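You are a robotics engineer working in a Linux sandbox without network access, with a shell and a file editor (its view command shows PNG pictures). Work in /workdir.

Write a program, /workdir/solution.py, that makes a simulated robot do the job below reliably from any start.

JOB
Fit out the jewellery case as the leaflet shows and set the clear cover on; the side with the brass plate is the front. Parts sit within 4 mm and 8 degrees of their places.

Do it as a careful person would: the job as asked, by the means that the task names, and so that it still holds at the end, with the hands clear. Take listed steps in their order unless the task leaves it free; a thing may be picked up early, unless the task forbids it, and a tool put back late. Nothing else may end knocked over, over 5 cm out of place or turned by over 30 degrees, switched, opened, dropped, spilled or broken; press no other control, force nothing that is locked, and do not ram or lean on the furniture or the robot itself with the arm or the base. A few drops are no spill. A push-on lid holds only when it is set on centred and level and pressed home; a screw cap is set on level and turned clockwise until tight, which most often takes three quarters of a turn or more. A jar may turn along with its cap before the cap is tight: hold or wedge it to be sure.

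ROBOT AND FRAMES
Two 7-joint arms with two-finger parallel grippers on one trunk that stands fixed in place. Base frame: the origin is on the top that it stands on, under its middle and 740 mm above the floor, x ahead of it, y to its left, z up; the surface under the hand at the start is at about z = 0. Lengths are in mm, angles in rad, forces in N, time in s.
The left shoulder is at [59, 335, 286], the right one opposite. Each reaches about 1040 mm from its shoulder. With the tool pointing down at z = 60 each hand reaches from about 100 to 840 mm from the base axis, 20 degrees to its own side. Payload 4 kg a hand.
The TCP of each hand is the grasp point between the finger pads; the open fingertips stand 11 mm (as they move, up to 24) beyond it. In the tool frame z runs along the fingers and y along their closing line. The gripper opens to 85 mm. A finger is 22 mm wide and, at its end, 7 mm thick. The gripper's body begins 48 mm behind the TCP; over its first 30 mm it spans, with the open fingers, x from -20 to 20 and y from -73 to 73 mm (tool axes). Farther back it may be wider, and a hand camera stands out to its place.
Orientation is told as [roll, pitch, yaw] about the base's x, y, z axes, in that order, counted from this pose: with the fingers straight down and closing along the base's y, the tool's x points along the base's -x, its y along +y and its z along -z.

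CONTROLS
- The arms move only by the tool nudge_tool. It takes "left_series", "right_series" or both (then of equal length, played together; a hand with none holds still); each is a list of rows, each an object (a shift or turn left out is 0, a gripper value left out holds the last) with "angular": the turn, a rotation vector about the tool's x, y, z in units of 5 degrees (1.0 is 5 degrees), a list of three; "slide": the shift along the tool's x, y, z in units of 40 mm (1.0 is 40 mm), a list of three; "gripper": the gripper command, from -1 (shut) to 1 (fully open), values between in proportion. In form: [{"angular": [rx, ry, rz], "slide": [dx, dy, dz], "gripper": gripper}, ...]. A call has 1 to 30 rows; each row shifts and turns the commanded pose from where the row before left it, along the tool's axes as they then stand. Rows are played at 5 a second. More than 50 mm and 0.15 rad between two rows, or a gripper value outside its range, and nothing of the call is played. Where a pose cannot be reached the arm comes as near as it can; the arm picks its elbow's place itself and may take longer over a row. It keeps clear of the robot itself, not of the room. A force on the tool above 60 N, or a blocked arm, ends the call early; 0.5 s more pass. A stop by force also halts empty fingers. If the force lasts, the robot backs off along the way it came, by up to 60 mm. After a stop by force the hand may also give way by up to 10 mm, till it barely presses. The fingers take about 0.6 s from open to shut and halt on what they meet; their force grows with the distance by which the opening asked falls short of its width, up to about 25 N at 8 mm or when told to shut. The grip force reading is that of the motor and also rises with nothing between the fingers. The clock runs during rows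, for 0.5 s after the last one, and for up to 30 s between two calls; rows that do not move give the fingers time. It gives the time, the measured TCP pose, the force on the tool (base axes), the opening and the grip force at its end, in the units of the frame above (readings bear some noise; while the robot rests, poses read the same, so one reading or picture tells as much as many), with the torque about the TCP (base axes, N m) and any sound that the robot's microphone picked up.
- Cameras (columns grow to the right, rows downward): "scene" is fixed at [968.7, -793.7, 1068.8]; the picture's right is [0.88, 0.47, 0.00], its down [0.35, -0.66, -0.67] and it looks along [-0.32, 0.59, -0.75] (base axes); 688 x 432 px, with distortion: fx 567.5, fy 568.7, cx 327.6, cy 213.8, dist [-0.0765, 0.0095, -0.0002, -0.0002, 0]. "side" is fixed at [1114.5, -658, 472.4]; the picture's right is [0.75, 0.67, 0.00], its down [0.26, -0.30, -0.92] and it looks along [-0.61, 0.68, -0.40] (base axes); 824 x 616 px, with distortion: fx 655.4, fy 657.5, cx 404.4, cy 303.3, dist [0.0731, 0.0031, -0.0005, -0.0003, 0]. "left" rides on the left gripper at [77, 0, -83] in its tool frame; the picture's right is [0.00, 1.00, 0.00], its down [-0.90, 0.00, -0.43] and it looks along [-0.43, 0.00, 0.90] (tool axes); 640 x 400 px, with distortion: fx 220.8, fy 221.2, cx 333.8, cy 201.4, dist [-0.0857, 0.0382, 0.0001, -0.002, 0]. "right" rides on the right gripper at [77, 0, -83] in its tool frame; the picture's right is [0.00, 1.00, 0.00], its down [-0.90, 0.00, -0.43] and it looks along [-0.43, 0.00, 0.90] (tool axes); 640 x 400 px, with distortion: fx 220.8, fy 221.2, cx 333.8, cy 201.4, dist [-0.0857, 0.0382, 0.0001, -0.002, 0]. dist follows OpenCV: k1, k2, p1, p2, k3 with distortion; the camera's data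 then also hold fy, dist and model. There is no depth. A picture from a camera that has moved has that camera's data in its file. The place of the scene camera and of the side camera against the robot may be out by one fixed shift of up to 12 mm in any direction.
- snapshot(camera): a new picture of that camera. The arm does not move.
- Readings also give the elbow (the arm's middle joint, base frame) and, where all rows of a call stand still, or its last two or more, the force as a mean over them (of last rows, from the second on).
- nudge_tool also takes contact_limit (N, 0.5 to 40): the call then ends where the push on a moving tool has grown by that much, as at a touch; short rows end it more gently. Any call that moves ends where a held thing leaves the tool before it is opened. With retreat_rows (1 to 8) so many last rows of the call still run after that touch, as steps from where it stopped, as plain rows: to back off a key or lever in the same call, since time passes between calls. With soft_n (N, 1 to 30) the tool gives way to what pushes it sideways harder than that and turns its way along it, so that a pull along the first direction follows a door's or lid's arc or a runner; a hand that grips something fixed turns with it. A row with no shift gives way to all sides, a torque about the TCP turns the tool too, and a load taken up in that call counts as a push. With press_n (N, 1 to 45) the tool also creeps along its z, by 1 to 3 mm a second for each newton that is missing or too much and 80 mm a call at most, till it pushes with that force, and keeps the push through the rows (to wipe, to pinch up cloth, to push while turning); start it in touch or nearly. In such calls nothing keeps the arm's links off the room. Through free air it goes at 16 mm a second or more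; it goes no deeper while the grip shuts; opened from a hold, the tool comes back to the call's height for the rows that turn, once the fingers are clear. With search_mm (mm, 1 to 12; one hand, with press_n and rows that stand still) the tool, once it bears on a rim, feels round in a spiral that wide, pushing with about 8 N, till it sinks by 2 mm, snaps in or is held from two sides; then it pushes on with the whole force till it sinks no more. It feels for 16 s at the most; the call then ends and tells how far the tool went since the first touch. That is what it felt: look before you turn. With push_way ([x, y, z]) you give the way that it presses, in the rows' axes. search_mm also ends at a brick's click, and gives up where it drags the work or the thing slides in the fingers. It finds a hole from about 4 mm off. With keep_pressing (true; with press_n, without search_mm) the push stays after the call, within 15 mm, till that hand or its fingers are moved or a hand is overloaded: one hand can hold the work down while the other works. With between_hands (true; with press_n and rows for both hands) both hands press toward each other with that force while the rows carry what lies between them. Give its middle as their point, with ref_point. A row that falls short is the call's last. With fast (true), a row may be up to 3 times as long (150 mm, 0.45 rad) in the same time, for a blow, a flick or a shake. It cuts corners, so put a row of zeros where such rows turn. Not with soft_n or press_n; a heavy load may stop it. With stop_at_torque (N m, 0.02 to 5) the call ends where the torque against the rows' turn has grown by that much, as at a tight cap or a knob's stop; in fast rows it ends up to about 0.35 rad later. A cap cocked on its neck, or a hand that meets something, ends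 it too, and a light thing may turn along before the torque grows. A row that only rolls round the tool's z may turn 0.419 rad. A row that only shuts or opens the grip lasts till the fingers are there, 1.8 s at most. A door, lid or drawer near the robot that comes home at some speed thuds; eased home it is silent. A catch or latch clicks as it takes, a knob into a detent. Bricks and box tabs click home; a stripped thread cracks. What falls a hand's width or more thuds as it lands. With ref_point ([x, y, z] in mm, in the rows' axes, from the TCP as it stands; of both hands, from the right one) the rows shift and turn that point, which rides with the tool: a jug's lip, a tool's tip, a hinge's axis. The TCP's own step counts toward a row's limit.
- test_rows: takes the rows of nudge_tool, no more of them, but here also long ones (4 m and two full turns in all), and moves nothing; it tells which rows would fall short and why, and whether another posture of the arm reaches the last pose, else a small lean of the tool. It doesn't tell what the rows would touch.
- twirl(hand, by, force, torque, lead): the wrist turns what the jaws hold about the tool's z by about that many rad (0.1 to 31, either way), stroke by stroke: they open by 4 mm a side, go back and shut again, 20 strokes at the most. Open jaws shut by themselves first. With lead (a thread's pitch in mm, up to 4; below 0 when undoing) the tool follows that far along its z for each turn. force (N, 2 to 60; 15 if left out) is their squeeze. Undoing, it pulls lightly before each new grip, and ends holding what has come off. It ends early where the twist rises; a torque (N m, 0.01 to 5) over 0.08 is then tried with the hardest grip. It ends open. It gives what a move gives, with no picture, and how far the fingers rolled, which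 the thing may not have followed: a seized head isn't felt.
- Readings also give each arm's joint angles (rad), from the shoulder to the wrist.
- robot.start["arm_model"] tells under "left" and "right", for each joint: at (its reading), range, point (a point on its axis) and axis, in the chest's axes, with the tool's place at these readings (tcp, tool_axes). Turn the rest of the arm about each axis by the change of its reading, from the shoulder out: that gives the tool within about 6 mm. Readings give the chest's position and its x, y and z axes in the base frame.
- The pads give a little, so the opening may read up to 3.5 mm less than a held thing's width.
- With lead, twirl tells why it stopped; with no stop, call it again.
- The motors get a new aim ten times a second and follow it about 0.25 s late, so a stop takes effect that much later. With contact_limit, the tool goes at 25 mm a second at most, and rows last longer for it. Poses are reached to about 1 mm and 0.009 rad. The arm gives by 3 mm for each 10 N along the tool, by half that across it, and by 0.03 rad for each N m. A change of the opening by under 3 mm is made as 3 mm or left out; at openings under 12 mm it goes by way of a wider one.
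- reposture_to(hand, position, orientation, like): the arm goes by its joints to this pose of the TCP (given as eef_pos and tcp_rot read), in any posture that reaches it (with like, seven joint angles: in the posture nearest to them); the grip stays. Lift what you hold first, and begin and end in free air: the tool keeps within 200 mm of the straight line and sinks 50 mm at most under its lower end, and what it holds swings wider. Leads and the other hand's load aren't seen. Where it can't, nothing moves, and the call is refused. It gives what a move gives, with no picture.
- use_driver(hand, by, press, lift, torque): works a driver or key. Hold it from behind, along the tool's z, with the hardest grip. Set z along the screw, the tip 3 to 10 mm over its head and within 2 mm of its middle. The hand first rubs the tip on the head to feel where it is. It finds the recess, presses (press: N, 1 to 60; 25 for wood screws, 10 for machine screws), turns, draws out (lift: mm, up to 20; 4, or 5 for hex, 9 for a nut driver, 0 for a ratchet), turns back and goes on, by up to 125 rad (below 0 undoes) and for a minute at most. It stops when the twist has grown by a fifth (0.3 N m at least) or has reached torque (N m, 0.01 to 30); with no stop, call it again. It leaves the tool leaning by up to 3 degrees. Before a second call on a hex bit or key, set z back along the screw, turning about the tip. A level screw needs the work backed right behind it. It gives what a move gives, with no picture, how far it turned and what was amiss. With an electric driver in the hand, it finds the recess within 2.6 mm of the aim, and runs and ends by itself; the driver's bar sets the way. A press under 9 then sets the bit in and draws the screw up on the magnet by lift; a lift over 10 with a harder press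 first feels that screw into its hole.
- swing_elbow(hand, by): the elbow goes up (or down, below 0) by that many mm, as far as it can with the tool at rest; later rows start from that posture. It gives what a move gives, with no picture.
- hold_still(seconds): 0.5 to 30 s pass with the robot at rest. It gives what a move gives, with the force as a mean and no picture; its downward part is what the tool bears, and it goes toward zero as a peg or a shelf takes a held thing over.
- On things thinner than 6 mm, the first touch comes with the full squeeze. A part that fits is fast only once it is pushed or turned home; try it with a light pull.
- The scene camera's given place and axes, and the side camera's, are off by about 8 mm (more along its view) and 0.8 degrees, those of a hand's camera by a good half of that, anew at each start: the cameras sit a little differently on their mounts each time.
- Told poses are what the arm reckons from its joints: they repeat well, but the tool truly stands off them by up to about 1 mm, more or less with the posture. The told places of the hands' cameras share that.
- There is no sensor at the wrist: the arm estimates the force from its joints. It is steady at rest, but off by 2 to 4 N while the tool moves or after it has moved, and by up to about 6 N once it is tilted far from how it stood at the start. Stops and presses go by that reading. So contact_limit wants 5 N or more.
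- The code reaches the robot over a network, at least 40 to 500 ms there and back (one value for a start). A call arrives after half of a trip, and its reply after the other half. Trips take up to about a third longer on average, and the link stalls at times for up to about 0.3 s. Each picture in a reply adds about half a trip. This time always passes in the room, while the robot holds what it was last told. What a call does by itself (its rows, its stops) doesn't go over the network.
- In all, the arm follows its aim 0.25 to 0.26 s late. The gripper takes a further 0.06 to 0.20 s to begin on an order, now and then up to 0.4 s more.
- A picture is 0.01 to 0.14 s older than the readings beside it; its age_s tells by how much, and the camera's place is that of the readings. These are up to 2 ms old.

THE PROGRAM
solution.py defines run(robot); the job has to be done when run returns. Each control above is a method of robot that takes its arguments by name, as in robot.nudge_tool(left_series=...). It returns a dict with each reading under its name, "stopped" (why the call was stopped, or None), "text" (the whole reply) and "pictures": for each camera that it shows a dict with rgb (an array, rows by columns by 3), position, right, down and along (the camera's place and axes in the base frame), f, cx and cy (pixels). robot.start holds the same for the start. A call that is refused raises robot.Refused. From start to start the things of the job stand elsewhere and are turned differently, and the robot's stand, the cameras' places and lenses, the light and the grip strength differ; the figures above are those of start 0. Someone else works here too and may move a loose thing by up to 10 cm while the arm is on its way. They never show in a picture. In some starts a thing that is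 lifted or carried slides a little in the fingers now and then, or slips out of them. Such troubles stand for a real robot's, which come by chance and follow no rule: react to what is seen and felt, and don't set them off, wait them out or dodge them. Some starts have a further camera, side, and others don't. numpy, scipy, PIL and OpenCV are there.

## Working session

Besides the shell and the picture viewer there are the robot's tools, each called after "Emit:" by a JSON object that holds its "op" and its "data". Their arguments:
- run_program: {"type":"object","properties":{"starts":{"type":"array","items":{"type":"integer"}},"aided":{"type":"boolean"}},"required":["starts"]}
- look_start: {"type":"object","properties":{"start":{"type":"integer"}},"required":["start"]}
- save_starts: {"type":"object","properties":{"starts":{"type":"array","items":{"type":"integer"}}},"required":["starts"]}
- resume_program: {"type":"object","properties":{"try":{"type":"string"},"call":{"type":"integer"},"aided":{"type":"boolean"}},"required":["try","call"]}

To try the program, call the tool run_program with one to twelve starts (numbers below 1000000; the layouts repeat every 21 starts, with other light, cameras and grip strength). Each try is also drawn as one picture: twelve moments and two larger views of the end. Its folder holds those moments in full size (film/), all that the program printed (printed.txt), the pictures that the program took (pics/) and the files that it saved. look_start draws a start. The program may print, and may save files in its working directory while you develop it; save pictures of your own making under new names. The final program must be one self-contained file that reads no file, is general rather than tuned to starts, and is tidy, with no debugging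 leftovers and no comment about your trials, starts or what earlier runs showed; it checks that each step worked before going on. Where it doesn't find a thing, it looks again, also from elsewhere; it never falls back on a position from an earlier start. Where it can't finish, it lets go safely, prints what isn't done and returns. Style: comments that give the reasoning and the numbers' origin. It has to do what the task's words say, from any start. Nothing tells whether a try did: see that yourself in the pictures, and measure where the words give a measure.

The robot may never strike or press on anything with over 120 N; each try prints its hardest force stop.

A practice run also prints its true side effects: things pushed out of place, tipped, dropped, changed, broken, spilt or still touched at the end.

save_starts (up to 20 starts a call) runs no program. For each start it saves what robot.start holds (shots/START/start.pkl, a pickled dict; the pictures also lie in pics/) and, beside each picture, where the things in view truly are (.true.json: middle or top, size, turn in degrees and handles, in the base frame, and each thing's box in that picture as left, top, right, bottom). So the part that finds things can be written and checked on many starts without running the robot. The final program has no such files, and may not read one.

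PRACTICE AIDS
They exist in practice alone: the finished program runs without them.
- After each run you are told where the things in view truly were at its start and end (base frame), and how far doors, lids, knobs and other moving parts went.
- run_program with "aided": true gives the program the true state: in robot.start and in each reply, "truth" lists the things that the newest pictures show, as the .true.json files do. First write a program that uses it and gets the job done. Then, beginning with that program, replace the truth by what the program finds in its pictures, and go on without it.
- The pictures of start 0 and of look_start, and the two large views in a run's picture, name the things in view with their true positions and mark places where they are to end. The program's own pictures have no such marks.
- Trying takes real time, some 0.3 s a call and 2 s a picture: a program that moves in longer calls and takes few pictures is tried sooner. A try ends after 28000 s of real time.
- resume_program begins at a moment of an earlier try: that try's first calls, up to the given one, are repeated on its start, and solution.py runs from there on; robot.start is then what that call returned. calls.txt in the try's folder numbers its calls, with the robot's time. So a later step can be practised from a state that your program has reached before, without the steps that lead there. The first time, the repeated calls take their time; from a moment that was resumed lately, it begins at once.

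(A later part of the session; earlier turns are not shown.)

```bash
cd /workdir; cat dev/p4_find.py dev/p5_arm.py
```

```text
# ---------------------------------------------------------------------------- finding things

CELL = 2.0    # the grain of maps from above
BOARD = 6.0   # the thickness of the two boards
FOUND = 0.45  # real things fit with merits over 0.6, look-alikes under 0.4
SURE = 0.7    # a part fitted with the wrong side up stays under this

# What to look for from above: a material, the heights at which the thing is solid over its
# footprint (be it on the table or on a board), and the footprint's half length and width.
STANDING = {CASE: ("dark", (14, 35), (107, 72)), COVER: ("mauve", (77,), (11, 11)),
            LONG: ("tan", (8, 27), (103, 2.5)), SHORT: ("tan", (8, 27), (68, 2.5)),
            ROLL: ("teal", (10, 26), (22.5, 15.5)), PILLOW: ("pink", (10, 26), (22.5, 30.5)),
            CONE: ("white", (9,), (23, 30.5))}
FALLEN = {COVER: [("mauve", (z,), (11, 11)) for z in (70, 90, 110)],
          **{shape: [("cream", (z,), (shape.high[0], half)) for z, half in ((8, 10), (30, 10), (28, 2.5), (40, 2.5), (56, 2.5))]
             for shape in DIVIDERS},
          **{shape: [(colour, (z,), (18, 18)) for z in (25, 55)]
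             for shape, colour in ((ROLL, "teal"), (PILLOW, "light pink"), (CONE, "white"))}}


def map_from_above(views, colour, levels, region):
    """For each cell of a region, how much all the levels over it look like a material."""
    x, y = np.meshgrid(np.arange(*region[:2], CELL), np.arange(*region[2:], CELL))
    total, count = np.zeros(x.shape, np.float32), np.zeros(x.shape, np.float32)
    for view in views:
        pixels = view.project(np.stack([np.stack([x, y, 0 * x + z], axis=-1) for z in levels]))
        weight = view.free(pixels).all(axis=0) / (1 + (np.hypot(x - view.pose[0, 3], y - view.pose[1, 3]) / 250) ** 4)
        total += weight * view.read(view.likeness(colour), pixels).min(axis=0)
        count += weight
    return x, y, total / np.maximum(count, 0.05)


def leaflet_edge(views):
    """The x of the leaflet's foot: nothing else is so white over 200 mm."""
    x, _, white = map_from_above(views, "white", (2,), (200, 500, -500, 650))
    return float(np.max(x[cv2.blur(white, (3, 100)) > 0.6], initial=230))


def footprints(views, region, most, colour, levels, half, others=()):
    """Up to most places (x, y, yaw, match) where the map from above matches a footprint that no other thing has."""
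    x, y, likeness = map_from_above(views, colour, levels, region)
    cells, half = np.stack([x, y, 0 * x + levels[0]], axis=-1), np.array(half)
    steps = np.arange(-(norm(half) // CELL) - 12, norm(half) // CELL + 13) * CELL
    grid = np.stack([*np.meshgrid(steps, steps), np.zeros((len(steps),) * 2)], axis=-1)
    yaws, margin = np.arange(0, math.pi, 4 / norm(half)), 17 if colour == "dark" else 7  # the plinth is 10 wide
    match = []
    for yaw in yaws:
        local = apply(turn(z=-yaw), grid)[..., :2]
        outside = (abs(local) - half).max(axis=-1)
        inside, around = outside < 0, (outside > margin) & (outside < margin + 7)
        quarters = [around & (local * signs > 0).all(axis=-1) for signs in itertools.product((-1, 1), repeat=2)]
        match.append(cv2.filter2D(likeness, -1, inside / inside.sum())
                     - np.max([cv2.filter2D(likeness, -1, quarter / quarter.sum()) for quarter in quarters], axis=0))
    best, which = np.max(match, axis=0), np.argmax(match, axis=0)
    for other in others:
        if other.shape not in (CASE, COVER):
            near = np.hypot(x - other.middle[0], y - other.middle[1]) < other.shape.radius + 4
            best[near] *= other.distance(cells[near] * (1, 1, 0) + other.middle * (0, 0, 1)) > 4
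    places = []
    while len(places) < most and best.max() > 0.05:
        k = np.unravel_index(best.argmax(), best.shape)
        places.append((x[k], y[k], yaws[which[k]], best[k]))
        local = apply(inv(shift(x[k], y[k]) @ turn(z=yaws[which[k]])), cells)
        best[(abs(local[..., :2]) < half + 12).all(axis=-1)] = 0
    return places


def nearest_views(views, place, count):
    """The views that show a place, the closest first."""
    ring = np.add(place, [(0, 0, 0), (10, 10, 0), (10, -10, 0), (-10, 10, 0), (-10, -10, 0)])
    showing = [view for view in views if view.free(view.project(ring)).sum() >= 3]
    return sorted(showing, key=lambda view: norm(view.pose[:3, 3] - place))[:count]


def contrast(shape, views, T, others=()):
    """How much more a shape's contour has its material's colour inside than outside.

    Of a divider the worst quarter counts, so that a short one can't pass for the long one.
    """
    values, quarters = [], []
    borders = np.array([-0.5, 0, 0.5] if shape in DIVIDERS else []) * shape.high[0]
    for view in views:
        index, normal, _, _ = find_edges(view, shape, T, 3.1, others)
        pixels, likeness = view.project(apply(T, shape.points[index])), view.likeness(shape.colour)
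        inside = np.maximum(view.read(likeness, pixels - 1.3 * normal), view.read(likeness, pixels - 3 * normal))
        values.extend(inside - view.read(likeness, pixels + 2.5 * normal))
        quarters.extend(np.digitize(shape.points[index, 0], borders))
    values, quarters = np.array(values), np.array(quarters)
    return min((values[quarters == k].mean() for k in range(4) if (quarters == k).sum() > 4), default=1.0)


def topside(shape, views, T):
    """How much the faces that a part turns up have their colour; an empty cell is darker than a pillow."""
    colour = {ROLL: "teal", PILLOW: "light pink", CONE: "pale"}.get(shape, "cream")
    points, normals = shape.skin
    world = apply(T, points[unit(normals) @ T[2, :3] > 0.6])
    values = [view.read(view.likeness(colour), pixels)[view.free(pixels)]
              for view in views for pixels in [view.project(world)]]
    return np.concatenate(values).sum() / max(sum(map(len, values)), 1)


def resting(shape, attitude, x, y, yaw, level):
    """The pose in which a shape, turned by attitude, lies on a level with its middle over x, y."""
    corners = apply(attitude, shape.corners)
    middle = (corners.min(axis=0) + corners.max(axis=0)) / 2
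    return shift(x, y, level) @ turn(z=yaw) @ shift(-middle[0], -middle[1], -corners[:, 2].min()) @ attitude


def apart(shape, A, B):
    """The most that a corner of a shape differs between two poses."""
    return norm(apply(A, shape.corners) - apply(B, shape.corners), axis=1).max()


def laid_flat(shape, T, level):
    """The pose nearest to T in which a shape has one of its sides flat on a level."""
    k = np.argmax(abs(T[2, :3]))
    up = T[:3, k] * np.sign(T[2, k])
    T = pose(T[:3, 3], turn(*unit(np.cross(up, (0, 0, 1))) * math.acos(min(up[2], 1)))[:3, :3] @ T[:3, :3])
    return shift(z=level - apply(T, shape.corners)[:, 2].min()) @ T


def ground(views, place, others):
    """The levels that a thing over a place can lie on, by what is seen round it."""
    if any(other.shape is CASE and other.distance(np.array([*place[:2], 5])) < 0 for other in others):
        return [FLOOR, FLOOR + 24, RIM]
    angles = np.arange(24) * 15 * DEG
    ring = np.stack([place[0] + 40 * np.cos(angles), place[1] + 40 * np.sin(angles), 0 * angles + BOARD], axis=1)
    board, table = (sum(view.read(view.likeness(colour), view.project(ring)).sum() for view in views)
                    for colour in ("board", "tan"))
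    return [0] * int(board < 1.5 * table + 2) + [BOARD] * int(board > 0.15 * table)


def tumble(shape, views, T, turns, others=()):
    """Searches at random round T, by about turns (about its axes), for the pose that covers most of its colour."""
    random, (points, normals), maps = np.random.default_rng(0), shape.skin, []
    for view in views:
        evidence = 2 * view.likeness(shape.colour) - 1
        for other in others:
            if other.shape.colour == shape.colour and other.near_sight(view.pose[:3, 3], T[:3, 3], shape.radius):
                evidence = np.minimum(evidence, 1 - view.silhouette(other.shape.solids, other.T))
        maps.append(evidence * view.free(np.moveaxis(np.indices(evidence.shape)[::-1], 0, -1)))
    places, axes = apply(T, [shape.middle]), T[None, :3, :3]
    for scale in np.geomspace(1, 0.04, 12):
        parents = np.arange(400) % len(places)
        places = places[parents] + random.normal(0, 10 * scale, (400, 3))
        axes = axes[parents] @ Rotation.from_rotvec(random.normal(0, scale, (400, 3)) * turns).as_matrix()
        world = (points - shape.middle) @ axes.transpose(0, 2, 1) + places[:, None]
        outward, score = normals @ axes.transpose(0, 2, 1), 0
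        for view, evidence in zip(views, maps):
            sight = view.pose[:3, 3] - world
            area = np.maximum((outward * sight).sum(axis=-1), 0) / norm(sight, axis=-1) ** 3
            score += (area * view.read(evidence, view.project(world))).sum(axis=1) * norm((view.pose - T)[:3, 3]) ** 2
        best = np.argsort(-score)[:20]
        places, axes = places[best], axes[best]
    return pose(places[0], axes[0]) @ shift(*-shape.middle)


def refit(shape, views, T, others=(), reaches=(6, 4, 2.5, 2, 1.5)):
    """Fits a thing that is about at T; gives its pose and a merit up to 1."""
    if shape is COVER:
        T, _ = fit(KNOB, views, T, (0.002, 0.002, 0.002, 50, 50, 2), reaches, others=others)
        T, support = fit(COVER, views, T, (0.002, 0.002, 0.1, 5, 5, 1), (3, 2.5, 2, 1.5), others=others)
        return T, min(1.0, 1.5 * support) * ramp(contrast(KNOB, views, T, others), 0, 0.4)
    T, support = fit(shape, views, T, FREE, reaches, others=others)
    # A free fit tilts by some degrees to please stray edges, so it has to beat a flat one clearly.
    results = [(T, support - 0.08)]
    for level in ground(views, apply(T, shape.middle), others):
        flat = laid_flat(shape, T, level)
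        if abs(flat[2, 3] - T[2, 3]) < 10:
            results.append(fit(shape, views, flat, FLAT, (6, 4, 2.5, 2, 1.5), others=others))
    T, support = max(results, key=lambda result: result[1])
    usual = {ROLL: 0.75, PILLOW: 0.6, CONE: 0.45}.get(shape, 0.3)  # the least contrast of true fits
    return T, support * ramp(contrast(shape, views, T, others), 0, usual) * ramp(topside(shape, views, T), 0.25, 0.62)


def fit_upright(shape, views, x, y, yaw, others=()):
    """Fits a thing that stands about x, y on a board; gives its pose and a merit up to 1."""
    if shape is COVER:  # the knob gives its place; take the turn that its faint edges agree with best
        T, _ = fit(KNOB, views, shift(x, y, BOARD), (0.002, 0.002, 0.002, 50, 50, 2), (8, 5, 3, 2), others=others)
        T = max((T @ turn(z=yaw) for yaw in np.arange(0, math.pi, 2 * DEG)),
                key=lambda T: sum(ramp(find_edges(view, COVER, T, 2.5)[3], 2, 8).sum() for view in views))
        return refit(COVER, views, T, others)
    best = np.eye(4), -1.0
    for k in (0,) if shape in DIVIDERS else (0, 2, 1, 3):
        T = resting(shape, np.eye(4), x, y, yaw + k * math.pi / 4, BOARD)
        result = refit(shape, views, fit(shape, views, T, UPRIGHT, (12, 8), others=others)[0], others)
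        best = max(best, result, key=lambda result: result[1])
        if best[1] > SURE:
            break
    return best


def fit_fallen(shape, views, T, others=()):
    """Fits a thing that lies about at T, turned in whichever way; gives its pose and a merit up to 1."""
    if shape in DIVIDERS:
        turns, flips = (1.5, 0.15, 0.1), [turn(x=k * math.pi / 2) for k in range(4)]
    else:
        turns, flips = 1.2, [pose(axes=axes) for axes in Rotation.create_group("O").as_matrix().round()
                             if tuple(axes[:, 0]) > tuple(-axes[:, 0])]
    # Colour gives the place and the rough lie; edges tell which of the like-shaped sides is which.
    middle, best = shift(*shape.middle), (tumble(shape, views, T, turns, others), -1.0)
    for _ in range(2):
        fits = [fit(shape, views, best[0] @ middle @ flip @ inv(middle), FREE, (9, 7, 4, 2.5, 2), others=others)
                for flip in flips]
        fits.sort(key=lambda result: -result[1] - contrast(shape, views, result[0], others))
        best = max(best, *(refit(shape, views, T, others) for T, _ in fits[:3]), key=lambda result: result[1])
    return best


def fit_about(shape, views, T, merit, others=()):
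    """Looks for a better fit than the pose T with that merit, unless it is beyond doubt."""
    if merit > SURE or shape is COVER:
        return T, merit
    fallen, better = fit_fallen(shape, views, T, others)
    return (fallen, better) if better > merit + 0.05 else (T, merit)


def search(shape, views, region, most, others=()):
    """Up to most things of a shape in a region that are none of the others: first standing, then fallen ones."""
    found = []
    for standing, looks in ((True, [STANDING[shape]]), (False, FALLEN[shape])):
        known, results = [*others, *found], []
        for look in looks if len(found) < most else ():
            for x, y, yaw, match in footprints(views, region, most - len(found) + (5 if standing else 1), *look, known):
                near = nearest_views(views, (x, y, look[1][-1]), 3)
                if near and standing:
                    results.append((*fit_upright(shape, near, x, y, yaw, known), match))
                elif near:
                    T = shift(x, y, look[1][-1] - 10 * (look[2][1] < 5)) @ turn(z=yaw) @ shift(*-shape.middle)
                    results.append((*fit_fallen(shape, near, T, known), match))
        for T, merit, match in sorted(results, key=lambda result: -result[1] - 0.5 * result[2]):
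            note("    try", shape.name, standing, match, T, merit)  # dev
            skin = apply(T, shape.skin[0])
            if (merit > FOUND and len(found) < most and skin[:, 2].min() > -8 and skin[:, 0].min() > region[0] - 10
                    and all((other.distance(skin) < 2).mean() < 0.3 for other in (*others, *found))):
                if standing:
                    T, _ = fit_about(shape, nearest_views(views, apply(T, shape.middle), 3), T, merit + 0.1, [*others, *found])
                found.append(Thing(shape, T))
    return found


def sits(shape, views, seat, others):
    """Whether a part is seen at a pose, as it would be when fully down."""
    if shape is COVER:
        T, merit = refit(COVER, views, seat, others)
        note("  check", merit, inv(seat) @ T, true(Thing(shape, T)))  # dev
        return merit > FOUND and apart(COVER, T, seat) < 5
    T, support = fit(shape, views, seat, FLAT, (3, 2.5, 2, 1.5), others=others)
    colour = topside(shape, views, T)
    note("  check", support, colour, inv(seat) @ T, true(Thing(shape, T)))  # dev
    return support > 0.6 and colour > 0.45 and apart(shape, T, seat) < 4


# --------------------------------------------------------------------------------------- arms

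class Trouble(Exception):
    """A step did not work; the job looks again and tries anew."""


class Arm:
    """One arm, with its camera and what it holds."""

    # From robot.start["arm_model"]: shoulder to elbow, elbow to wrist, wrist to TCP.
    UPPER, FORE, WRIST = 420.8, 314.3, 309.5
    REACH = 722.0  # from the shoulder to the wrist; the arm is straight at 735

    def __init__(self, robot, side, readings):
        self.robot, self.side, self.readings, self.eye = robot, side, readings, Eye()
        model = robot.start["arm_model"][side]
        self.shoulder = np.add(model["point"][1], robot.start["chest position"])
        self.roll_sign = -np.sign(np.dot(model["axis"][6], model["tool_axes"][2]))
        self.home = pointing_down((400, math.copysign(540, self.shoulder[1]), 320), math.pi)
        self.asked = self.load = None

    def read(self, name):
        return np.array(self.readings[f"{self.side}_{name}"], float)

    @property
    def tool(self):
        return pose(self.read("eef_pos"), Rotation.from_euler("xyz", self.read("tcp_rot")).as_matrix() @ DOWN)

    @property
    def gap(self):
        return float(self.read("finger_gap"))

    def call(self, control, **arguments):
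        try:
            reply = getattr(self.robot, control)(**arguments)
        except self.robot.Refused as refusal:
            raise Trouble(f"{control} was refused: {refusal}") from refusal
        self.readings.update(reply)
        return reply

    def look(self):
        return View(self.call("snapshot", camera=self.side)["pictures"][self.side], self.eye, self.tool, self.gap)

    def wrist(self, T):
        """From the shoulder to the wrist, for a tool pose or an array of them."""
        return T[..., :3, 3] - self.WRIST * T[..., :3, 2] - self.shoulder

    def elbow(self, T):
        """From the shoulder to the elbow at its highest."""
        wrist = self.wrist(T)
        stretch = norm(wrist, axis=-1, keepdims=True)
        slope = np.arcsin(wrist[..., 2:] / stretch) + np.arccos(np.clip(
            (self.UPPER ** 2 + stretch ** 2 - self.FORE ** 2) / (2 * self.UPPER * stretch), -1, 1))
        return self.UPPER * np.concatenate([np.cos(slope) * unit(wrist[..., :2]), np.sin(slope)], axis=-1)

    def posture(self, T):
        """The upper arm's slope, the wrist's bend and its roll."""
        elbow = self.elbow(T)
        x, y, z = np.einsum("...i,...ij->j...", unit(self.wrist(T) - elbow), T[..., :3, :3])
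        return np.arcsin(elbow[..., 2] / self.UPPER), np.arccos(np.clip(z, -1, 1)), np.arctan2(y, x)

    def bones(self, T):
        """Points along the middle of the forearm and the wrist."""
        joints = [self.shoulder + self.elbow(T), self.shoulder + self.wrist(T), (T @ (0, 0, -130, 1))[..., :3]]
        return np.concatenate([np.linspace(a, b, 6, axis=-2) for a, b in zip(joints, joints[1:])], axis=-2)

    def within_reach(self, T, spare=0.0):
        """The pose, drawn toward the shoulder as far as needed."""
        wrist = self.wrist(T)
        excess = norm(wrist[:2]) - math.sqrt((self.REACH + spare) ** 2 - wrist[2] ** 2)
        return shift(*-max(excess, 0) * unit(wrist[:2])) @ T

    def at_height(self, T, z):
        return T if abs(z - T[2, 3]) < 1 else self.within_reach(shift(z=z - T[2, 3]) @ T)

    def play(self, rows, **options):
        """Plays rows; gives why they were stopped, or None."""
        for k in range(0, len(rows), 30):
            if self.call("nudge_tool", **{f"{self.side}_series": rows[k:k + 30]}, **options)["stopped"]:
                note("STOP", self.readings["stopped"].split(";")[0], self.tool, self.gap, self.read("ft_force"), self.read("elbow"))  # dev
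                return self.readings["stopped"]
        return None

    def path(self, start, goal, step, turns):
        """Poses step mm apart on the straight way to goal, with so many extra turns about the vertical."""
        change, way = goal @ inv(start), goal[:3, 3] - start[:3, 3]
        yaw = math.atan2(change[1, 0] - change[0, 1], change[0, 0] + change[1, 1]) + turns * 2 * math.pi
        rest = rotvec(inv(start) @ turn(z=-yaw) @ goal)
        count = math.ceil(max(norm(way) / step, (abs(yaw) + norm(rest)) / min(0.145, step / 100), 1e-9))
        poses = [self.within_reach(pose(start[:3, 3] + t * way, (turn(z=t * yaw) @ start @ turn(*t * rest))[:3, :3]), 5)
                 for t in np.linspace(0, 1, count + 1)[1:]]
        longest = norm(np.diff([start, *poses], axis=0)[:, :3, 3], axis=1).max()
        return poses if longest < 49 else self.path(start, goal, step / 2, turns)  # a row has 50 mm at most

    def route(self, goal, step):
        """The way to goal; as the last joint ends at a roll of 175 degrees, it turns the way that keeps farthest from that."""
        roll = self.roll_sign * self.read("joint angles")[6]
        turns = min((0, -1, 1), key=lambda turns: abs(np.unwrap(
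            np.r_[roll, self.posture(np.array(self.path(self.tool, goal, 40, turns)))[2]])[1:]).max())
        return self.path(self.tool, goal, step, turns)

    def follow(self, poses, **options):
        rows = [inv(before) @ after for before, after in zip([self.tool, *poses], poses)]
        return self.play([{"slide": (row[:3, 3] / 40).tolist(), "angular": (rotvec(row) / (5 * DEG)).tolist()}
                          for row in rows], **options)

    def feel(self, *goals, step, **options):
        """A short move from goal to goal that may end at a touch."""
        self.follow([T for start, goal in zip([self.tool, *goals], goals) for T in self.path(start, goal, step, 0)], **options)

    def near(self, T, within=5.0):
        miss = inv(T) @ self.tool
        return norm(miss[:3, 3]) < within and norm(rotvec(miss)) < 0.006 * within

    def go(self, *goals, step=40.0, **options):
        """A move through free air: a stop, or not getting to the last goal, is a trouble."""
        for goal in goals:
            poses, misses = [] if self.near(goal, 0.3 if goal is goals[-1] else 3) else self.route(goal, step), 0
            while poses and misses < 3:
                stage, poses = poses[:10], poses[10:]  # the elbow drifts, so it is seen to on the way
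                stopped = self.follow(stage, **options)
                if stopped:
                    raise Trouble(f"the {self.side} arm was {stopped.split(';')[0]}")
                if self.load and not self.load.grip.holds(self.gap):
                    raise Trouble(f"the {self.load.shape.name} slipped out of the fingers")
                self.raise_elbow()
                if not self.near(stage[-1]):
                    note("not there", inv(stage[-1]) @ self.tool, self.tool, self.read("joint angles"), [float(a) for a in self.posture(self.tool)])  # dev
                    poses, misses = self.route(goal, step), misses + 1
        if not self.near(goals[-1]):
            raise Trouble(f"the {self.side} arm fell short of its goal")

    def raise_elbow(self):
        """An elbow that has sunk to the side could sweep the leaflet."""
        along, out = unit(self.wrist(self.tool)), self.read("elbow") - self.shoulder
        out -= along * (out @ along)
        sunk = norm(out) * norm(along[:2]) - out[2]
        if sunk > 0.25 * norm(out):
            note("elbow", sunk, norm(out), self.tool, self.read("joint angles"), [float(a) for a in self.posture(self.tool)])  # dev
            self.call("swing_elbow", hand=self.side, by=float(sunk))

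    def set_gap(self, gap):
        """Asks for an opening (0 for a full squeeze) and waits till the fingers rest."""
        if gap != self.asked:
            self.play([{"gripper": min(1.0, gap / 42.5 - 1)}, {}, {}])
            self.asked = gap
        return self.gap
```

```bash
cd /workdir; cat dev/p6_grips.py; sed -n 1,330p dev/p7_job.py
```

```text
# -------------------------------------------------------------------------------------- grips

class Grip:
    """A way to hold a shape: the tool's pose in the shape's frame, and the width between the pads."""

    def __init__(self, closing, approach, tips, width, cost=0.0, seats=False, give=4.0, short=0.0):
        self.T = pose(tips - tip_reach(width) * approach, np.stack([np.cross(closing, approach), closing, approach], 1))
        self.width, self.cost = width, cost
        self.seats = seats  # whether the part can be put in the case like this
        self.give = give    # how much less than the width the opening may read
        self.short = short  # how far over its seat the part is when the fingertips meet the rim

    def holds(self, gap):
        return max(1.5, self.width - self.give) < gap < self.width + 4


@functools.lru_cache(None)
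def grips(shape):
    x, y, z = axes = np.eye(3)
    if shape in (LONG, SHORT):
        # From above, between two crossings, with one end about under the camera; the posts that hold a
        # short one in the rack leave only its top half free there.
        ahead, tips = (25.5, -8) if shape is LONG else (-20, -1)
        by_top = [Grip(s * y, -z, (-s * ahead, 0, tips), 4, seats=True) for s in (-1, 1)]
        return by_top + [Grip(s * y, -end * x, end * (shape.high[0] - 18) * x, 4) for s in (-1, 1) for end in (-1, 1)]
    if shape in (CONE, COVER):
        tips, width = ((0, 0, 22), 19) if shape is CONE else ((0, 0, 62), 22)
        frames = [(turn(z=k * math.pi / 4) @ turn(x=tilt * DEG), k, tilt) for k in range(8) for tilt in range(-60, 61, 10)]
        return [Grip(T[:3, 0], -T[:3, 2], tips, width, k % 2, abs(tilt) <= 20) for T, k, tilt in frames]
    found = []
    for k, sign, angle, depth in itertools.product(range(3), (-1, 1), np.arange(36) * 10 * DEG, (4, 11.5, 22)):
        approach = turn(*angle * axes[k])[:3, :3] @ axes[k - 1]
        surface = -shape.solids[0].span(np.zeros(3), -approach[None])[1] * approach
        tips = surface + depth * approach
        # A cell has no room for the fingers, so a part that is held deep slides down its last 11 mm alone.
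        short = max(0, RIM - FLOOR - shape.high[2] - tips[2] + 11 * abs(approach[1]))
        seats = k == 0 and depth > 4 and approach[2] < -0.93 and short < 13
        found.append(Grip(sign * axes[k], approach, tips, 2 * shape.high[k], k + {22: 0, 11.5: 4, 4: 20}[depth],
                          seats, 14 if shape is PILLOW else 4, short))
    return found


def scoops(thing):
    """Grips across a fallen divider, down to its lowest edge, all along it."""
    shape, x = thing.shape, np.array([1.0, 0, 0])
    down = unit(-thing.T[2, :3] * (0, 1, 1))
    across, reach = np.cross(x, down), shape.high[0] - 5
    width, depth = 2 * abs(across) @ shape.high, abs(down) @ shape.high
    # Off the middle, so that the other hand has room; the squeeze may turn it to any of its widths.
    return [Grip(sign * across, down, side * place * x + (depth - 0.5) * down, width, place / 25, give=width)
            for place in np.linspace(13, reach, round(reach / 10)) for side in (-1, 1) for sign in (-1, 1)]


def uprighted(T):
    """A divider's pose, rolled about its length till its faces are plumb."""
    return T @ turn(x=-math.atan2(T[2, 1], T[2, 2]))


def flat_on_pads(held):
    """The pose in the tool's frame that a squeeze turns a divider to, when it comes to bear on its faces."""
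    held = held @ turn(x=math.atan(held[1, 2] / held[1, 1]))
    return shift(y=-held[1, 3]) @ held


@functools.lru_cache(None)
def hand_shape(gap, whole=False):
    """The gripper in the tool's frame; the whole hand takes in its camera and the wrist."""
    rest = [box((38, 98), (-25, 25), (-125, -68)), box((-45, 45), (-45, 45), (-350, -170))]
    return Shape("hand", "dark", gripper(gap) + rest * whole, spacing=50)


@functools.lru_cache(None)
def hand_points(gap):
    return np.vstack([solid.wire for solid in hand_shape(gap, True).solids])


def way_in(T):
    """The way that the open fingers come down round a part: as plumb as their planes allow."""
    return unit(np.array([0, 0, -1]) + T[2, 1] * T[:3, 1])


def hands_apart(A, gap, B, other_gap):
    """The room between two hands at those tool poses and openings."""
    return hand_shape(other_gap, True).distance(apply(inv(B) @ A, hand_points(gap)[::2])).min()


def arms_apart(one, A, other, B):
    """Whether two arms at tool poses (arrays of them) keep clear: their links are up to 100 mm thick."""
    return norm(one.bones(A)[..., None, :] - other.bones(B)[..., None, :, :], axis=-1).min(axis=(-2, -1)) > 150


@functools.lru_cache(None)
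def slants():
    """Tool poses at the origin, slanted so that a second hand has room beside them."""
    return np.array([pointing_down((0, 0, 0), yaw * DEG) @ turn(*tilt * DEG * axis) for yaw in range(0, 360, 15)
                     for axis in np.eye(3)[:2] for tilt in (-60, -45, -30, 30, 45, 60)])


def strain(arm, T):
    """How awkward tool poses (an array of them) are for an arm; infinite where they are out of reach."""
    wrist, tilt = arm.wrist(T), np.arccos(np.clip(-T[..., 2, 2], -1, 1))
    stretch = np.maximum(norm(wrist, axis=-1), norm(wrist + (0, 0, 50), axis=-1))  # with room to lift
    slope, bend, roll = arm.posture(T)
    # A flatter upper arm grazes the leaflet; the wrist flips round when straight and ends at 2.04 rad.
    possible = (stretch < arm.REACH) & (slope > 0.26) & (bend > 0.5) & (bend < 1.9) & (abs(roll) < 2.2) & (tilt < 66 * DEG)
    return np.where(possible, tilt / (8 * DEG) + (roll / (90 * DEG)) ** 2 + 3 * ramp(slope, 0.6, 0.26), np.inf)


# ------------------------------------------------------------------------------------ the job

HALF_TURN = turn(z=math.pi)  # every part looks the same after it

# A planned move of a part, either to a rest (a pose in the base frame) or to its seat (in the case's).
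Move = collections.namedtuple("Move", "arm grip opening rest seat")

# A held part: its pose in the tool's frame, and where it can be put back.
Load = collections.namedtuple("Load", "shape grip held origin")


def way_into_seat(shape, seat, near, bias, short):
    """The poses by which a part goes into its seat, till it is short mm over it, in the case's frame.

    near is a divider's end (+-1) that is under the camera, and bias shifts it that way for a further try.
    """
    if shape in DIVIDERS:
        # Only 0.6 mm is free at each end. So one end dips in first, well short of its wall, and
        # slides up against it; then the other end has all the room and is lowered.
        corner = shift(near * shape.high[0], 0, -12)
        dipped = corner @ turn(y=near * 9 / (2 * shape.high[0])) @ inv(corner)
        steps = ((-1.6, 3, dipped), (-1.6, -5, dipped), (1.0, -5, dipped), (1.0, -6, np.eye(4)), (0.3, -9, np.eye(4)))
        return [seat @ shift(near * (x + bias), 0, RIM - FLOOR + z) @ T for x, z, T in steps]
    if shape is ROLL and seat[1, 3] < -33.5:
        # The first roll of a cell comes down clear of the wall and is pushed to it, to make room.
        return [shift(0, y, z) @ seat for y, z in ((3, RIM - FLOOR + 4), (3, short + 4), (-1, short + 4), (-0.3, short + 2))]
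    return [shift(z=RIM - FLOOR + 4) @ seat]


class Job:
    def __init__(self, robot):
        readings = dict(robot.start)
        self.left, self.right = self.arms = [Arm(robot, side, readings) for side in ("left", "right")]
        self.case = None
        self.back = 230.0   # the x of the leaflet's foot
        self.loose = []     # the parts that are still to go in
        self.seated = []    # (shape, pose in the case's frame) of those that are in
        self.phantoms = []  # look-alikes that a close look has ruled out
        self.setbacks = 0   # troubles since the last part went in

    def things(self, *but):
        """All that is known to be on the bench."""
        inside = [Thing(shape, self.case.T @ T) for shape, T in self.seated]
        return [thing for thing in (self.case, *inside, *self.loose) if thing and thing not in but]

    def partner(self, arm):
        return self.right if arm is self.left else self.left

    # ---- getting about

    def clear(self, T, gap, things, margin=2.5, floor=BOARD + 1.5):
        """Whether the hand can come down to the pose T, at that opening, and touch nothing."""
        points = apply(T, hand_points(round(gap)))
        x, _, z = points.T
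        # The leaflet rises at 62 degrees to 265 mm; the baskets beside it are 86 high and 150 deep.
        if (z < np.clip(1.9 * (self.back + 12 - x), floor, 280)).any():
            return False
        if ((hand_points(round(gap))[:, 2] < -66) & (x < self.back + 150) & (z < 92)).any():
            return False
        points = np.vstack([points[z < 95 - up] - up * way_in(T) for up in (0, 10, 25, 45)])
        for thing in things:
            near = points[norm(points - thing.middle, axis=1) < thing.shape.radius + margin]
            if len(near) and thing.distance(near).min() < margin:
                return False
        return True

    def park(self, arm):
        """Takes an arm up and out to its own side."""
        if norm(arm.tool[:3, 3] - arm.home[:3, 3]) > 10:
            arm.go(arm.at_height(arm.tool, 320), arm.home)

    def travel(self, arm, goal):
        """Goes up, over and down to goal, once the other arm is out of the way."""
        self.park(self.partner(arm))
        points, radius = hand_points(round(arm.gap)), 60
        points = points[points[:, 2] > -130]
        if arm.load:
            corners = apply(arm.load.held, arm.load.shape.corners)
            points, radius = np.vstack([points, corners]), max(radius, norm(corners[:, :2], axis=1).max() + 15)
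        hang = max(-(points @ T[2, :3]).min() for T in (arm.tool, goal))
        start, end = arm.tool[:3, 3] * (1, 1, 0), goal[:3, 3] * (1, 1, 0)
        way, top = unit(end - start), RIM
        for thing in self.things():
            outline = apply(thing.T, thing.shape.points)
            aside = outline * (1, 1, 0) - start
            aside -= np.outer(np.clip(aside @ way, 0, norm(end - start)), way)
            top = outline[norm(aside, axis=1) < radius, 2].max(initial=top)
        height = max(top + 18 + hang, arm.tool[2, 3], goal[2, 3])
        up = arm.at_height(arm.tool, height)
        out = shift(x=max(0, self.back + radius - up[0, 3]) if arm.load else 0) @ up  # to turn clear of the leaflet
        arm.go(up, out, arm.at_height(goal, height), goal)

    def can_join(self, arm, T, other):
        """Whether an arm can go between its parking place and the pose T while its partner stands at the pose other."""
        over = arm.at_height(T, 320)
        way = np.array(arm.path(arm.home, over, 40, 0) + arm.path(over, T, 40, 0))
        return (arms_apart(arm, way, self.partner(arm), other).all() and self.clear(T, 85, self.things(), 15, 60)
                and all(hands_apart(there, 85, other, 24) > 25 for there in way[::-1]))

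    def join(self, arm, T):
        """Brings a parked arm, with open fingers, up to its partner."""
        arm.set_gap(85)
        arm.go(arm.at_height(T, 320), T)

    # ---- finding the case and the parts

    def survey(self):
        """Pictures of the whole bench, from higher than the leaflet; each further time from elsewhere."""
        views, aside = [], (0, 60, -60)[self.setbacks % 3]
        for arm, inner, outer in ((self.right, -40, -310), (self.left, 180, 450)):
            for x, y in ((430, inner), (590, inner), (590, outer), (430, outer)):
                self.travel(arm, arm.within_reach(pointing_down((x, y + aside, 310), math.pi)))
                arm.set_gap(85)
                views.append(arm.look())
        return views

    def circle_case(self, arm):
        """Pictures of the case from above, turned three ways, and from outside its long sides."""
        T = self.case.T
        out = heading(T[:3, 3] - arm.shoulder)
        places = [(twist * DEG, T[:2, 3], z, 0) for twist, z in ((70, 130), (180, 170), (290, 130))]
        for normal in (T[:2, 1], -T[:2, 1]):
            if normal[0] > -0.5:  # the side toward the robot is too close to the leaflet
                twist = np.clip((heading(normal) - out + math.pi) % (2 * math.pi), 70 * DEG, 290 * DEG)
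                places.append((twist, T[:2, 3] + (190 - 15 * self.setbacks) * normal, 130, CAMERA[0]))
        views = []
        for twist, place, z, back in sorted(places, key=lambda entry: entry[0]):
            self.travel(arm, arm.within_reach(pointing_down((*place, z), out + twist) @ shift(x=-back)))
            views.append(arm.look())
        return views

    def brass(self, views, side):
        """How much yellower and lighter the plinth's side is over the plate's 60 mm than beside it.

        It comes to under 0.15 at the back and over 0.45 at the front; None if no view shows it.
        """
        x, z = np.meshgrid(np.arange(-60, 61, 3), (3.5, 5, 6.5))
        face = apply(self.case.T, np.stack([x, 0 * x + 82.5 * side, z], axis=-1))
        results = []
        for view in views:
            way, pixels = apply(inv(self.case.T), view.pose[:3, 3]) - (0, 82 * side, 5), view.project(face)
            if 8 * view.focal[0] * side * way[1] / (way @ way) > 2 and view.free(pixels).mean() > 0.9:
                logs = np.log(view.read(view.rgb, pixels) + 6)
                gold = 2 * logs[..., 1] - logs[..., 2]
                results.append(np.median(gold[abs(x) < 26]) - np.median(gold[abs(x) > 34]))
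        return np.median(results) if results else None

    def get_bearings(self):
        """Finds the case and its front, how the cameras sit on their mounts, and all the parts."""
        for arm in self.arms:
            arm.eye = Eye()
        views = self.survey()
        self.back = leaflet_edge(views)
        places = footprints(views, self.bench, 1, *STANDING[CASE])
        if not places:
            raise Trouble("the case is not to be seen")
        self.case = Thing(CASE, shift(*places[0][:2]) @ turn(z=places[0][2]))
        close = []
        for arm in (self.right, self.left):
            close += self.circle_case(arm)
            own = [view for view in views + close if view.eye is arm.eye]
            self.case.T, support = fit(CASE, own, self.case.T, (0.003, 0.003, 0.5, 50, 50, 0.7),
                                       (20, 14, 10, 6, 4, 2.5, 2, 1.5, 1.5), eye=arm.eye)
            note("calibrated", arm.side, support, arm.eye.fix, self.case.T, true(self.case))  # dev
            if support < 0.68:  # it comes to 0.8 or more if the case has stood still
                raise Trouble("the pictures of the case disagree")
            arm.eye.doubt = 1.5
        gold = [0.3 if value is None else value for value in (self.brass(close, side) for side in (-1, 1))]
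        note("gold", gold, "back", self.back)  # dev
        if abs(gold[0] - gold[1]) < 0.1:
            raise Trouble("the brass plate is not to be seen")
        if gold[1] > gold[0]:
            self.case.T = self.case.T @ HALF_TURN
        self.take_stock(views)

    @property
    def bench(self):
        return self.back, 800, -560, 700

    def take_stock(self, views):
        """Searches the bench for all parts that aren't in the case yet."""
        counts = collections.Counter(shape for shape, _ in STEPS[len(self.seated):])
        self.loose = []
        for shape in sorted(counts, key=lambda shape: shape is not COVER):  # its glints could pass for dividers
            self.loose += search(shape, views, self.bench, counts[shape], self.things() + self.phantoms)
        for thing in self.loose: note("found", thing.shape.name, thing.T, true(thing))  # dev

    def fit_case(self, views, T, reaches, others=()):
        """Fits the case, with what is in it, from the pose T on; gives its pose and least support."""
        shape = case_with(min(len(self.seated), 4))
        others = [*others, *(Thing(other, T @ seat) for other, seat in self.seated[4:])]
        T, _ = fit(shape, views, laid_flat(CASE, T, 0), UPRIGHT, reaches, others=others)
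        return T, least_support(shape, views, T, others)

    def track_case(self, views, others=()):
        """Measures the case anew, as it slides when pushed; False if it isn't about where it was."""
        for reaches in ((8, 5, 3, 2, 1.5), (20, 14, 10, 6, 4, 2.5, 2, 1.5)):
            T, support = self.fit_case(views, self.case.T, reaches, others)
            note("  case", support, inv(self.case.T) @ T, true(Thing(CASE, T)))  # dev
            if support > 0.55:  # it comes to over 0.65 in its place and under 0.5 beside it
                self.case.T = T
                return True
        show(views, [(CASE, T)])  # dev
        return False

    def find_case(self, views, others=()):
        """Finds the case anew, as someone may have moved it; its front is where it turned least."""
        guesses = [self.case.T]
        for x, y, yaw, _ in footprints(views, self.bench, 2, *STANDING[CASE]):
            guesses += [shift(x, y) @ turn(z=yaw + k * math.pi / 2) for k in range(4)
                        if math.cos(yaw + k * math.pi / 2 - heading(self.case.T[:, 0])) > 0]
        fits = [self.fit_case(nearest_views(views, T[:3, 3], 2), T, (14, 10, 6, 4, 2.5, 2, 1.5), others) for T in guesses]
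        T, support = max(fits, key=lambda result: result[1])
        note("  find case", [s for _, s in fits], inv(self.case.T) @ T, true(Thing(CASE, T)))  # dev
        if support < 0.4:
            raise Trouble("the case is not to be seen")
        self.case.T = T

    def close_views(self, arm, thing, T):
        """Pictures of a thing from either side and from over it, the hand turned as in the pose T."""
        top = apply(thing.T, thing.shape.corners)[:, 2].max()
        over = pointing_down((*T[:2, 3], top + 55), heading(T[:3, 1]) - math.pi / 2)
        goals = sorted((over @ shift(-45, y) for y in (-115, 115)), key=lambda T: norm((T - arm.tool)[:3, 3]))
        views = []
        for goal in (over, *goals) if norm(arm.tool[:2, 3] - T[:2, 3]) < 20 else (*goals, over):
            while not self.clear(arm.within_reach(goal), 85, self.things(), 12):
                goal = shift(4, 0, 10) @ goal
            self.travel(arm, arm.within_reach(goal))
            arm.set_gap(85)
            views.append(arm.look())
        return views

    def facing(self, thing):
        """The nearer arm, and a pose over a thing with the fingers across its x and the camera outward."""
        arm = min(self.arms, key=lambda arm: norm(arm.shoulder - thing.middle))
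        along = thing.T[:3, 0] * np.sign(thing.T[:2, 0] @ (arm.shoulder - thing.middle)[:2])
        return arm, pointing_down(thing.middle, heading(along))

    def inspect(self, thing, arm, T):
        """Measures a loose part from close by, the hand turned as in the pose T."""
        shape, views, others = thing.shape, self.close_views(arm, thing, T), self.things(thing)
        T, merit = refit(shape, views, thing.T, others, (12, 8, 6, 4, 2.5, 2, 1.5))
        note("inspect", shape.name, T, merit, "was", thing.T, true(Thing(shape, T)))  # dev
        if merit < SURE:
            upright = fit_upright(shape, views, *thing.middle[:2], heading(T[:, 0]), others)
            T, merit = fit_about(shape, views, *max((T, merit), upright, key=lambda result: result[1]), others)
            note("  again", T, merit, true(Thing(shape, T)))  # dev
        show(views, [(shape, T)], others)  # dev
        if merit < FOUND:
            self.phantoms = [thing, *self.phantoms][:2]
            raise Trouble(f"the {shape.name} is not where it was")
        thing.T = T

    # ---- planning

    def free_spots(self, thing):
        """Places where a board is seen to be bare, with room for a part, the roomiest first."""
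        arm = min(self.arms, key=lambda arm: norm(arm.shoulder - thing.middle))
        over = pointing_down((*(thing.T[:2, 3] + self.case.T[:2, 3]) / 2, 230), math.pi)
        views = []
        for y in (-70, 70):
            self.travel(arm, arm.within_reach(shift(y=y) @ over))
            views.append(arm.look())
        x, y, board = map_from_above(views, "board", (BOARD,), self.bench)
        cells = np.stack([x, y, 0 * x + BOARD + 14], axis=-1)
        for other in self.things(thing):  # the board shows through the cover
            board[other.distance(cells.reshape(-1, 3)).reshape(x.shape) < 5] = 0
        room = CELL * cv2.distanceTransform((board > 0.7).astype(np.uint8), cv2.DIST_L2, 5)
        spots = []
        while len(spots) < 12 and room.max() > norm(thing.shape.high[:2]) + 4:
            spots.append(cells.reshape(-1, 3)[room.argmax(), :2])
            room[np.hypot(x - spots[-1][0], y - spots[-1][1]) < 35] = 0
        note("spots", spots)  # dev
        return spots

    def plan(self, thing, seat, spots=()):
        """The cost of the easiest way from where a part lies to its seat, and the first move of it.

        The way may lead over rests on the spots, to change hands or to stand the part up. It is
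        the shortest path through poses and grips; only the grips on that path are tested for room.
        """
        shape, things, seats = thing.shape, self.things(thing), (seat, seat @ HALF_TURN)
        start, slack = thing.T, 0
        if shape in DIVIDERS:  # the squeeze rights one that leans a little
            if abs(start[2, 1]) > 0.6 or start[2, 2] < 0:
                return math.inf, None
            start, slack = uprighted(start), 24 * abs(start[2, 1])
        attitudes = [np.eye(4)]
        if shape in (ROLL, PILLOW):
            attitudes += [turn(*sign * math.pi / 2 * axis) for sign in (-1, 1) for axis in np.eye(3)[:2]]
        rests = [resting(shape, attitude, *spot, yaw, BOARD)
                 for spot in spots for attitude in attitudes for yaw in np.arange(12) * 30 * DEG]
        poses = np.array([start, *rests, *(self.case.T @ T for T in seats)])
        holds = list(itertools.product(self.arms, grips(shape)))
        tools = poses[:, None] @ np.array([grip.T for grip in grips(shape)])
        cost = np.hstack([np.where(abs(tools[..., 2, 1]) < 0.35, strain(arm, tools), np.inf) for arm in self.arms])
        cost += [grip.cost / 2 for _, grip in holds]
        cost[1:-2] += np.repeat(0.2 * np.arange(len(spots)), 12 * len(attitudes))[:, None]
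        cost[-2:, [not grip.seats for _, grip in holds]] = np.inf

        @functools.lru_cache(None)
        def opening(at, hold):
            grip = holds[hold][1]
            return next((grip.width + slack + spare for spare, margin in ([(18, 6)] if at else [(18, 2.5), (9, 2.5), (6, 1)])
                         if self.clear(poses[at] @ grip.T, grip.width + slack + spare, things, margin)), None)

        while True:
            lying = np.r_[np.full(len(rests) + 1, np.inf), 0, 0]  # the cost from each pose on
            for _ in range(3):
                held = (cost + lying[:, None]).min(axis=0)        # and from each grip on
                lying[:-2] = 10 + (cost[:-2] + held).min(axis=1)
            if lying[0] == np.inf:
                return math.inf, None
            path, at = [], 0
            while at <= len(rests) and len(path) < 6:
                hold = np.argmin(cost[at] + held)
                path.append((at, hold))
                at = np.argmin(cost[:, hold] + lying)
                path.append((at, hold))
            cramped = [step for step in path if step[0] <= len(rests) and not opening(*step)]
            if not cramped:
                to, hold = path[1]
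                note("  plan", lying[0], [(holds[h][0].side, poses[a], poses[a] @ holds[h][1].T) for a, h in path] if rests else "")  # dev
                goal = (rests[to - 1], None) if to <= len(rests) else (None, seats[to - len(rests) - 1])
                return lying[0], Move(*holds[hold], opening(0, hold), *goal)
            cost[cramped[0]] = np.inf

    def plan_hand_over(self, giver, shape, held, seat, relay=True):
```

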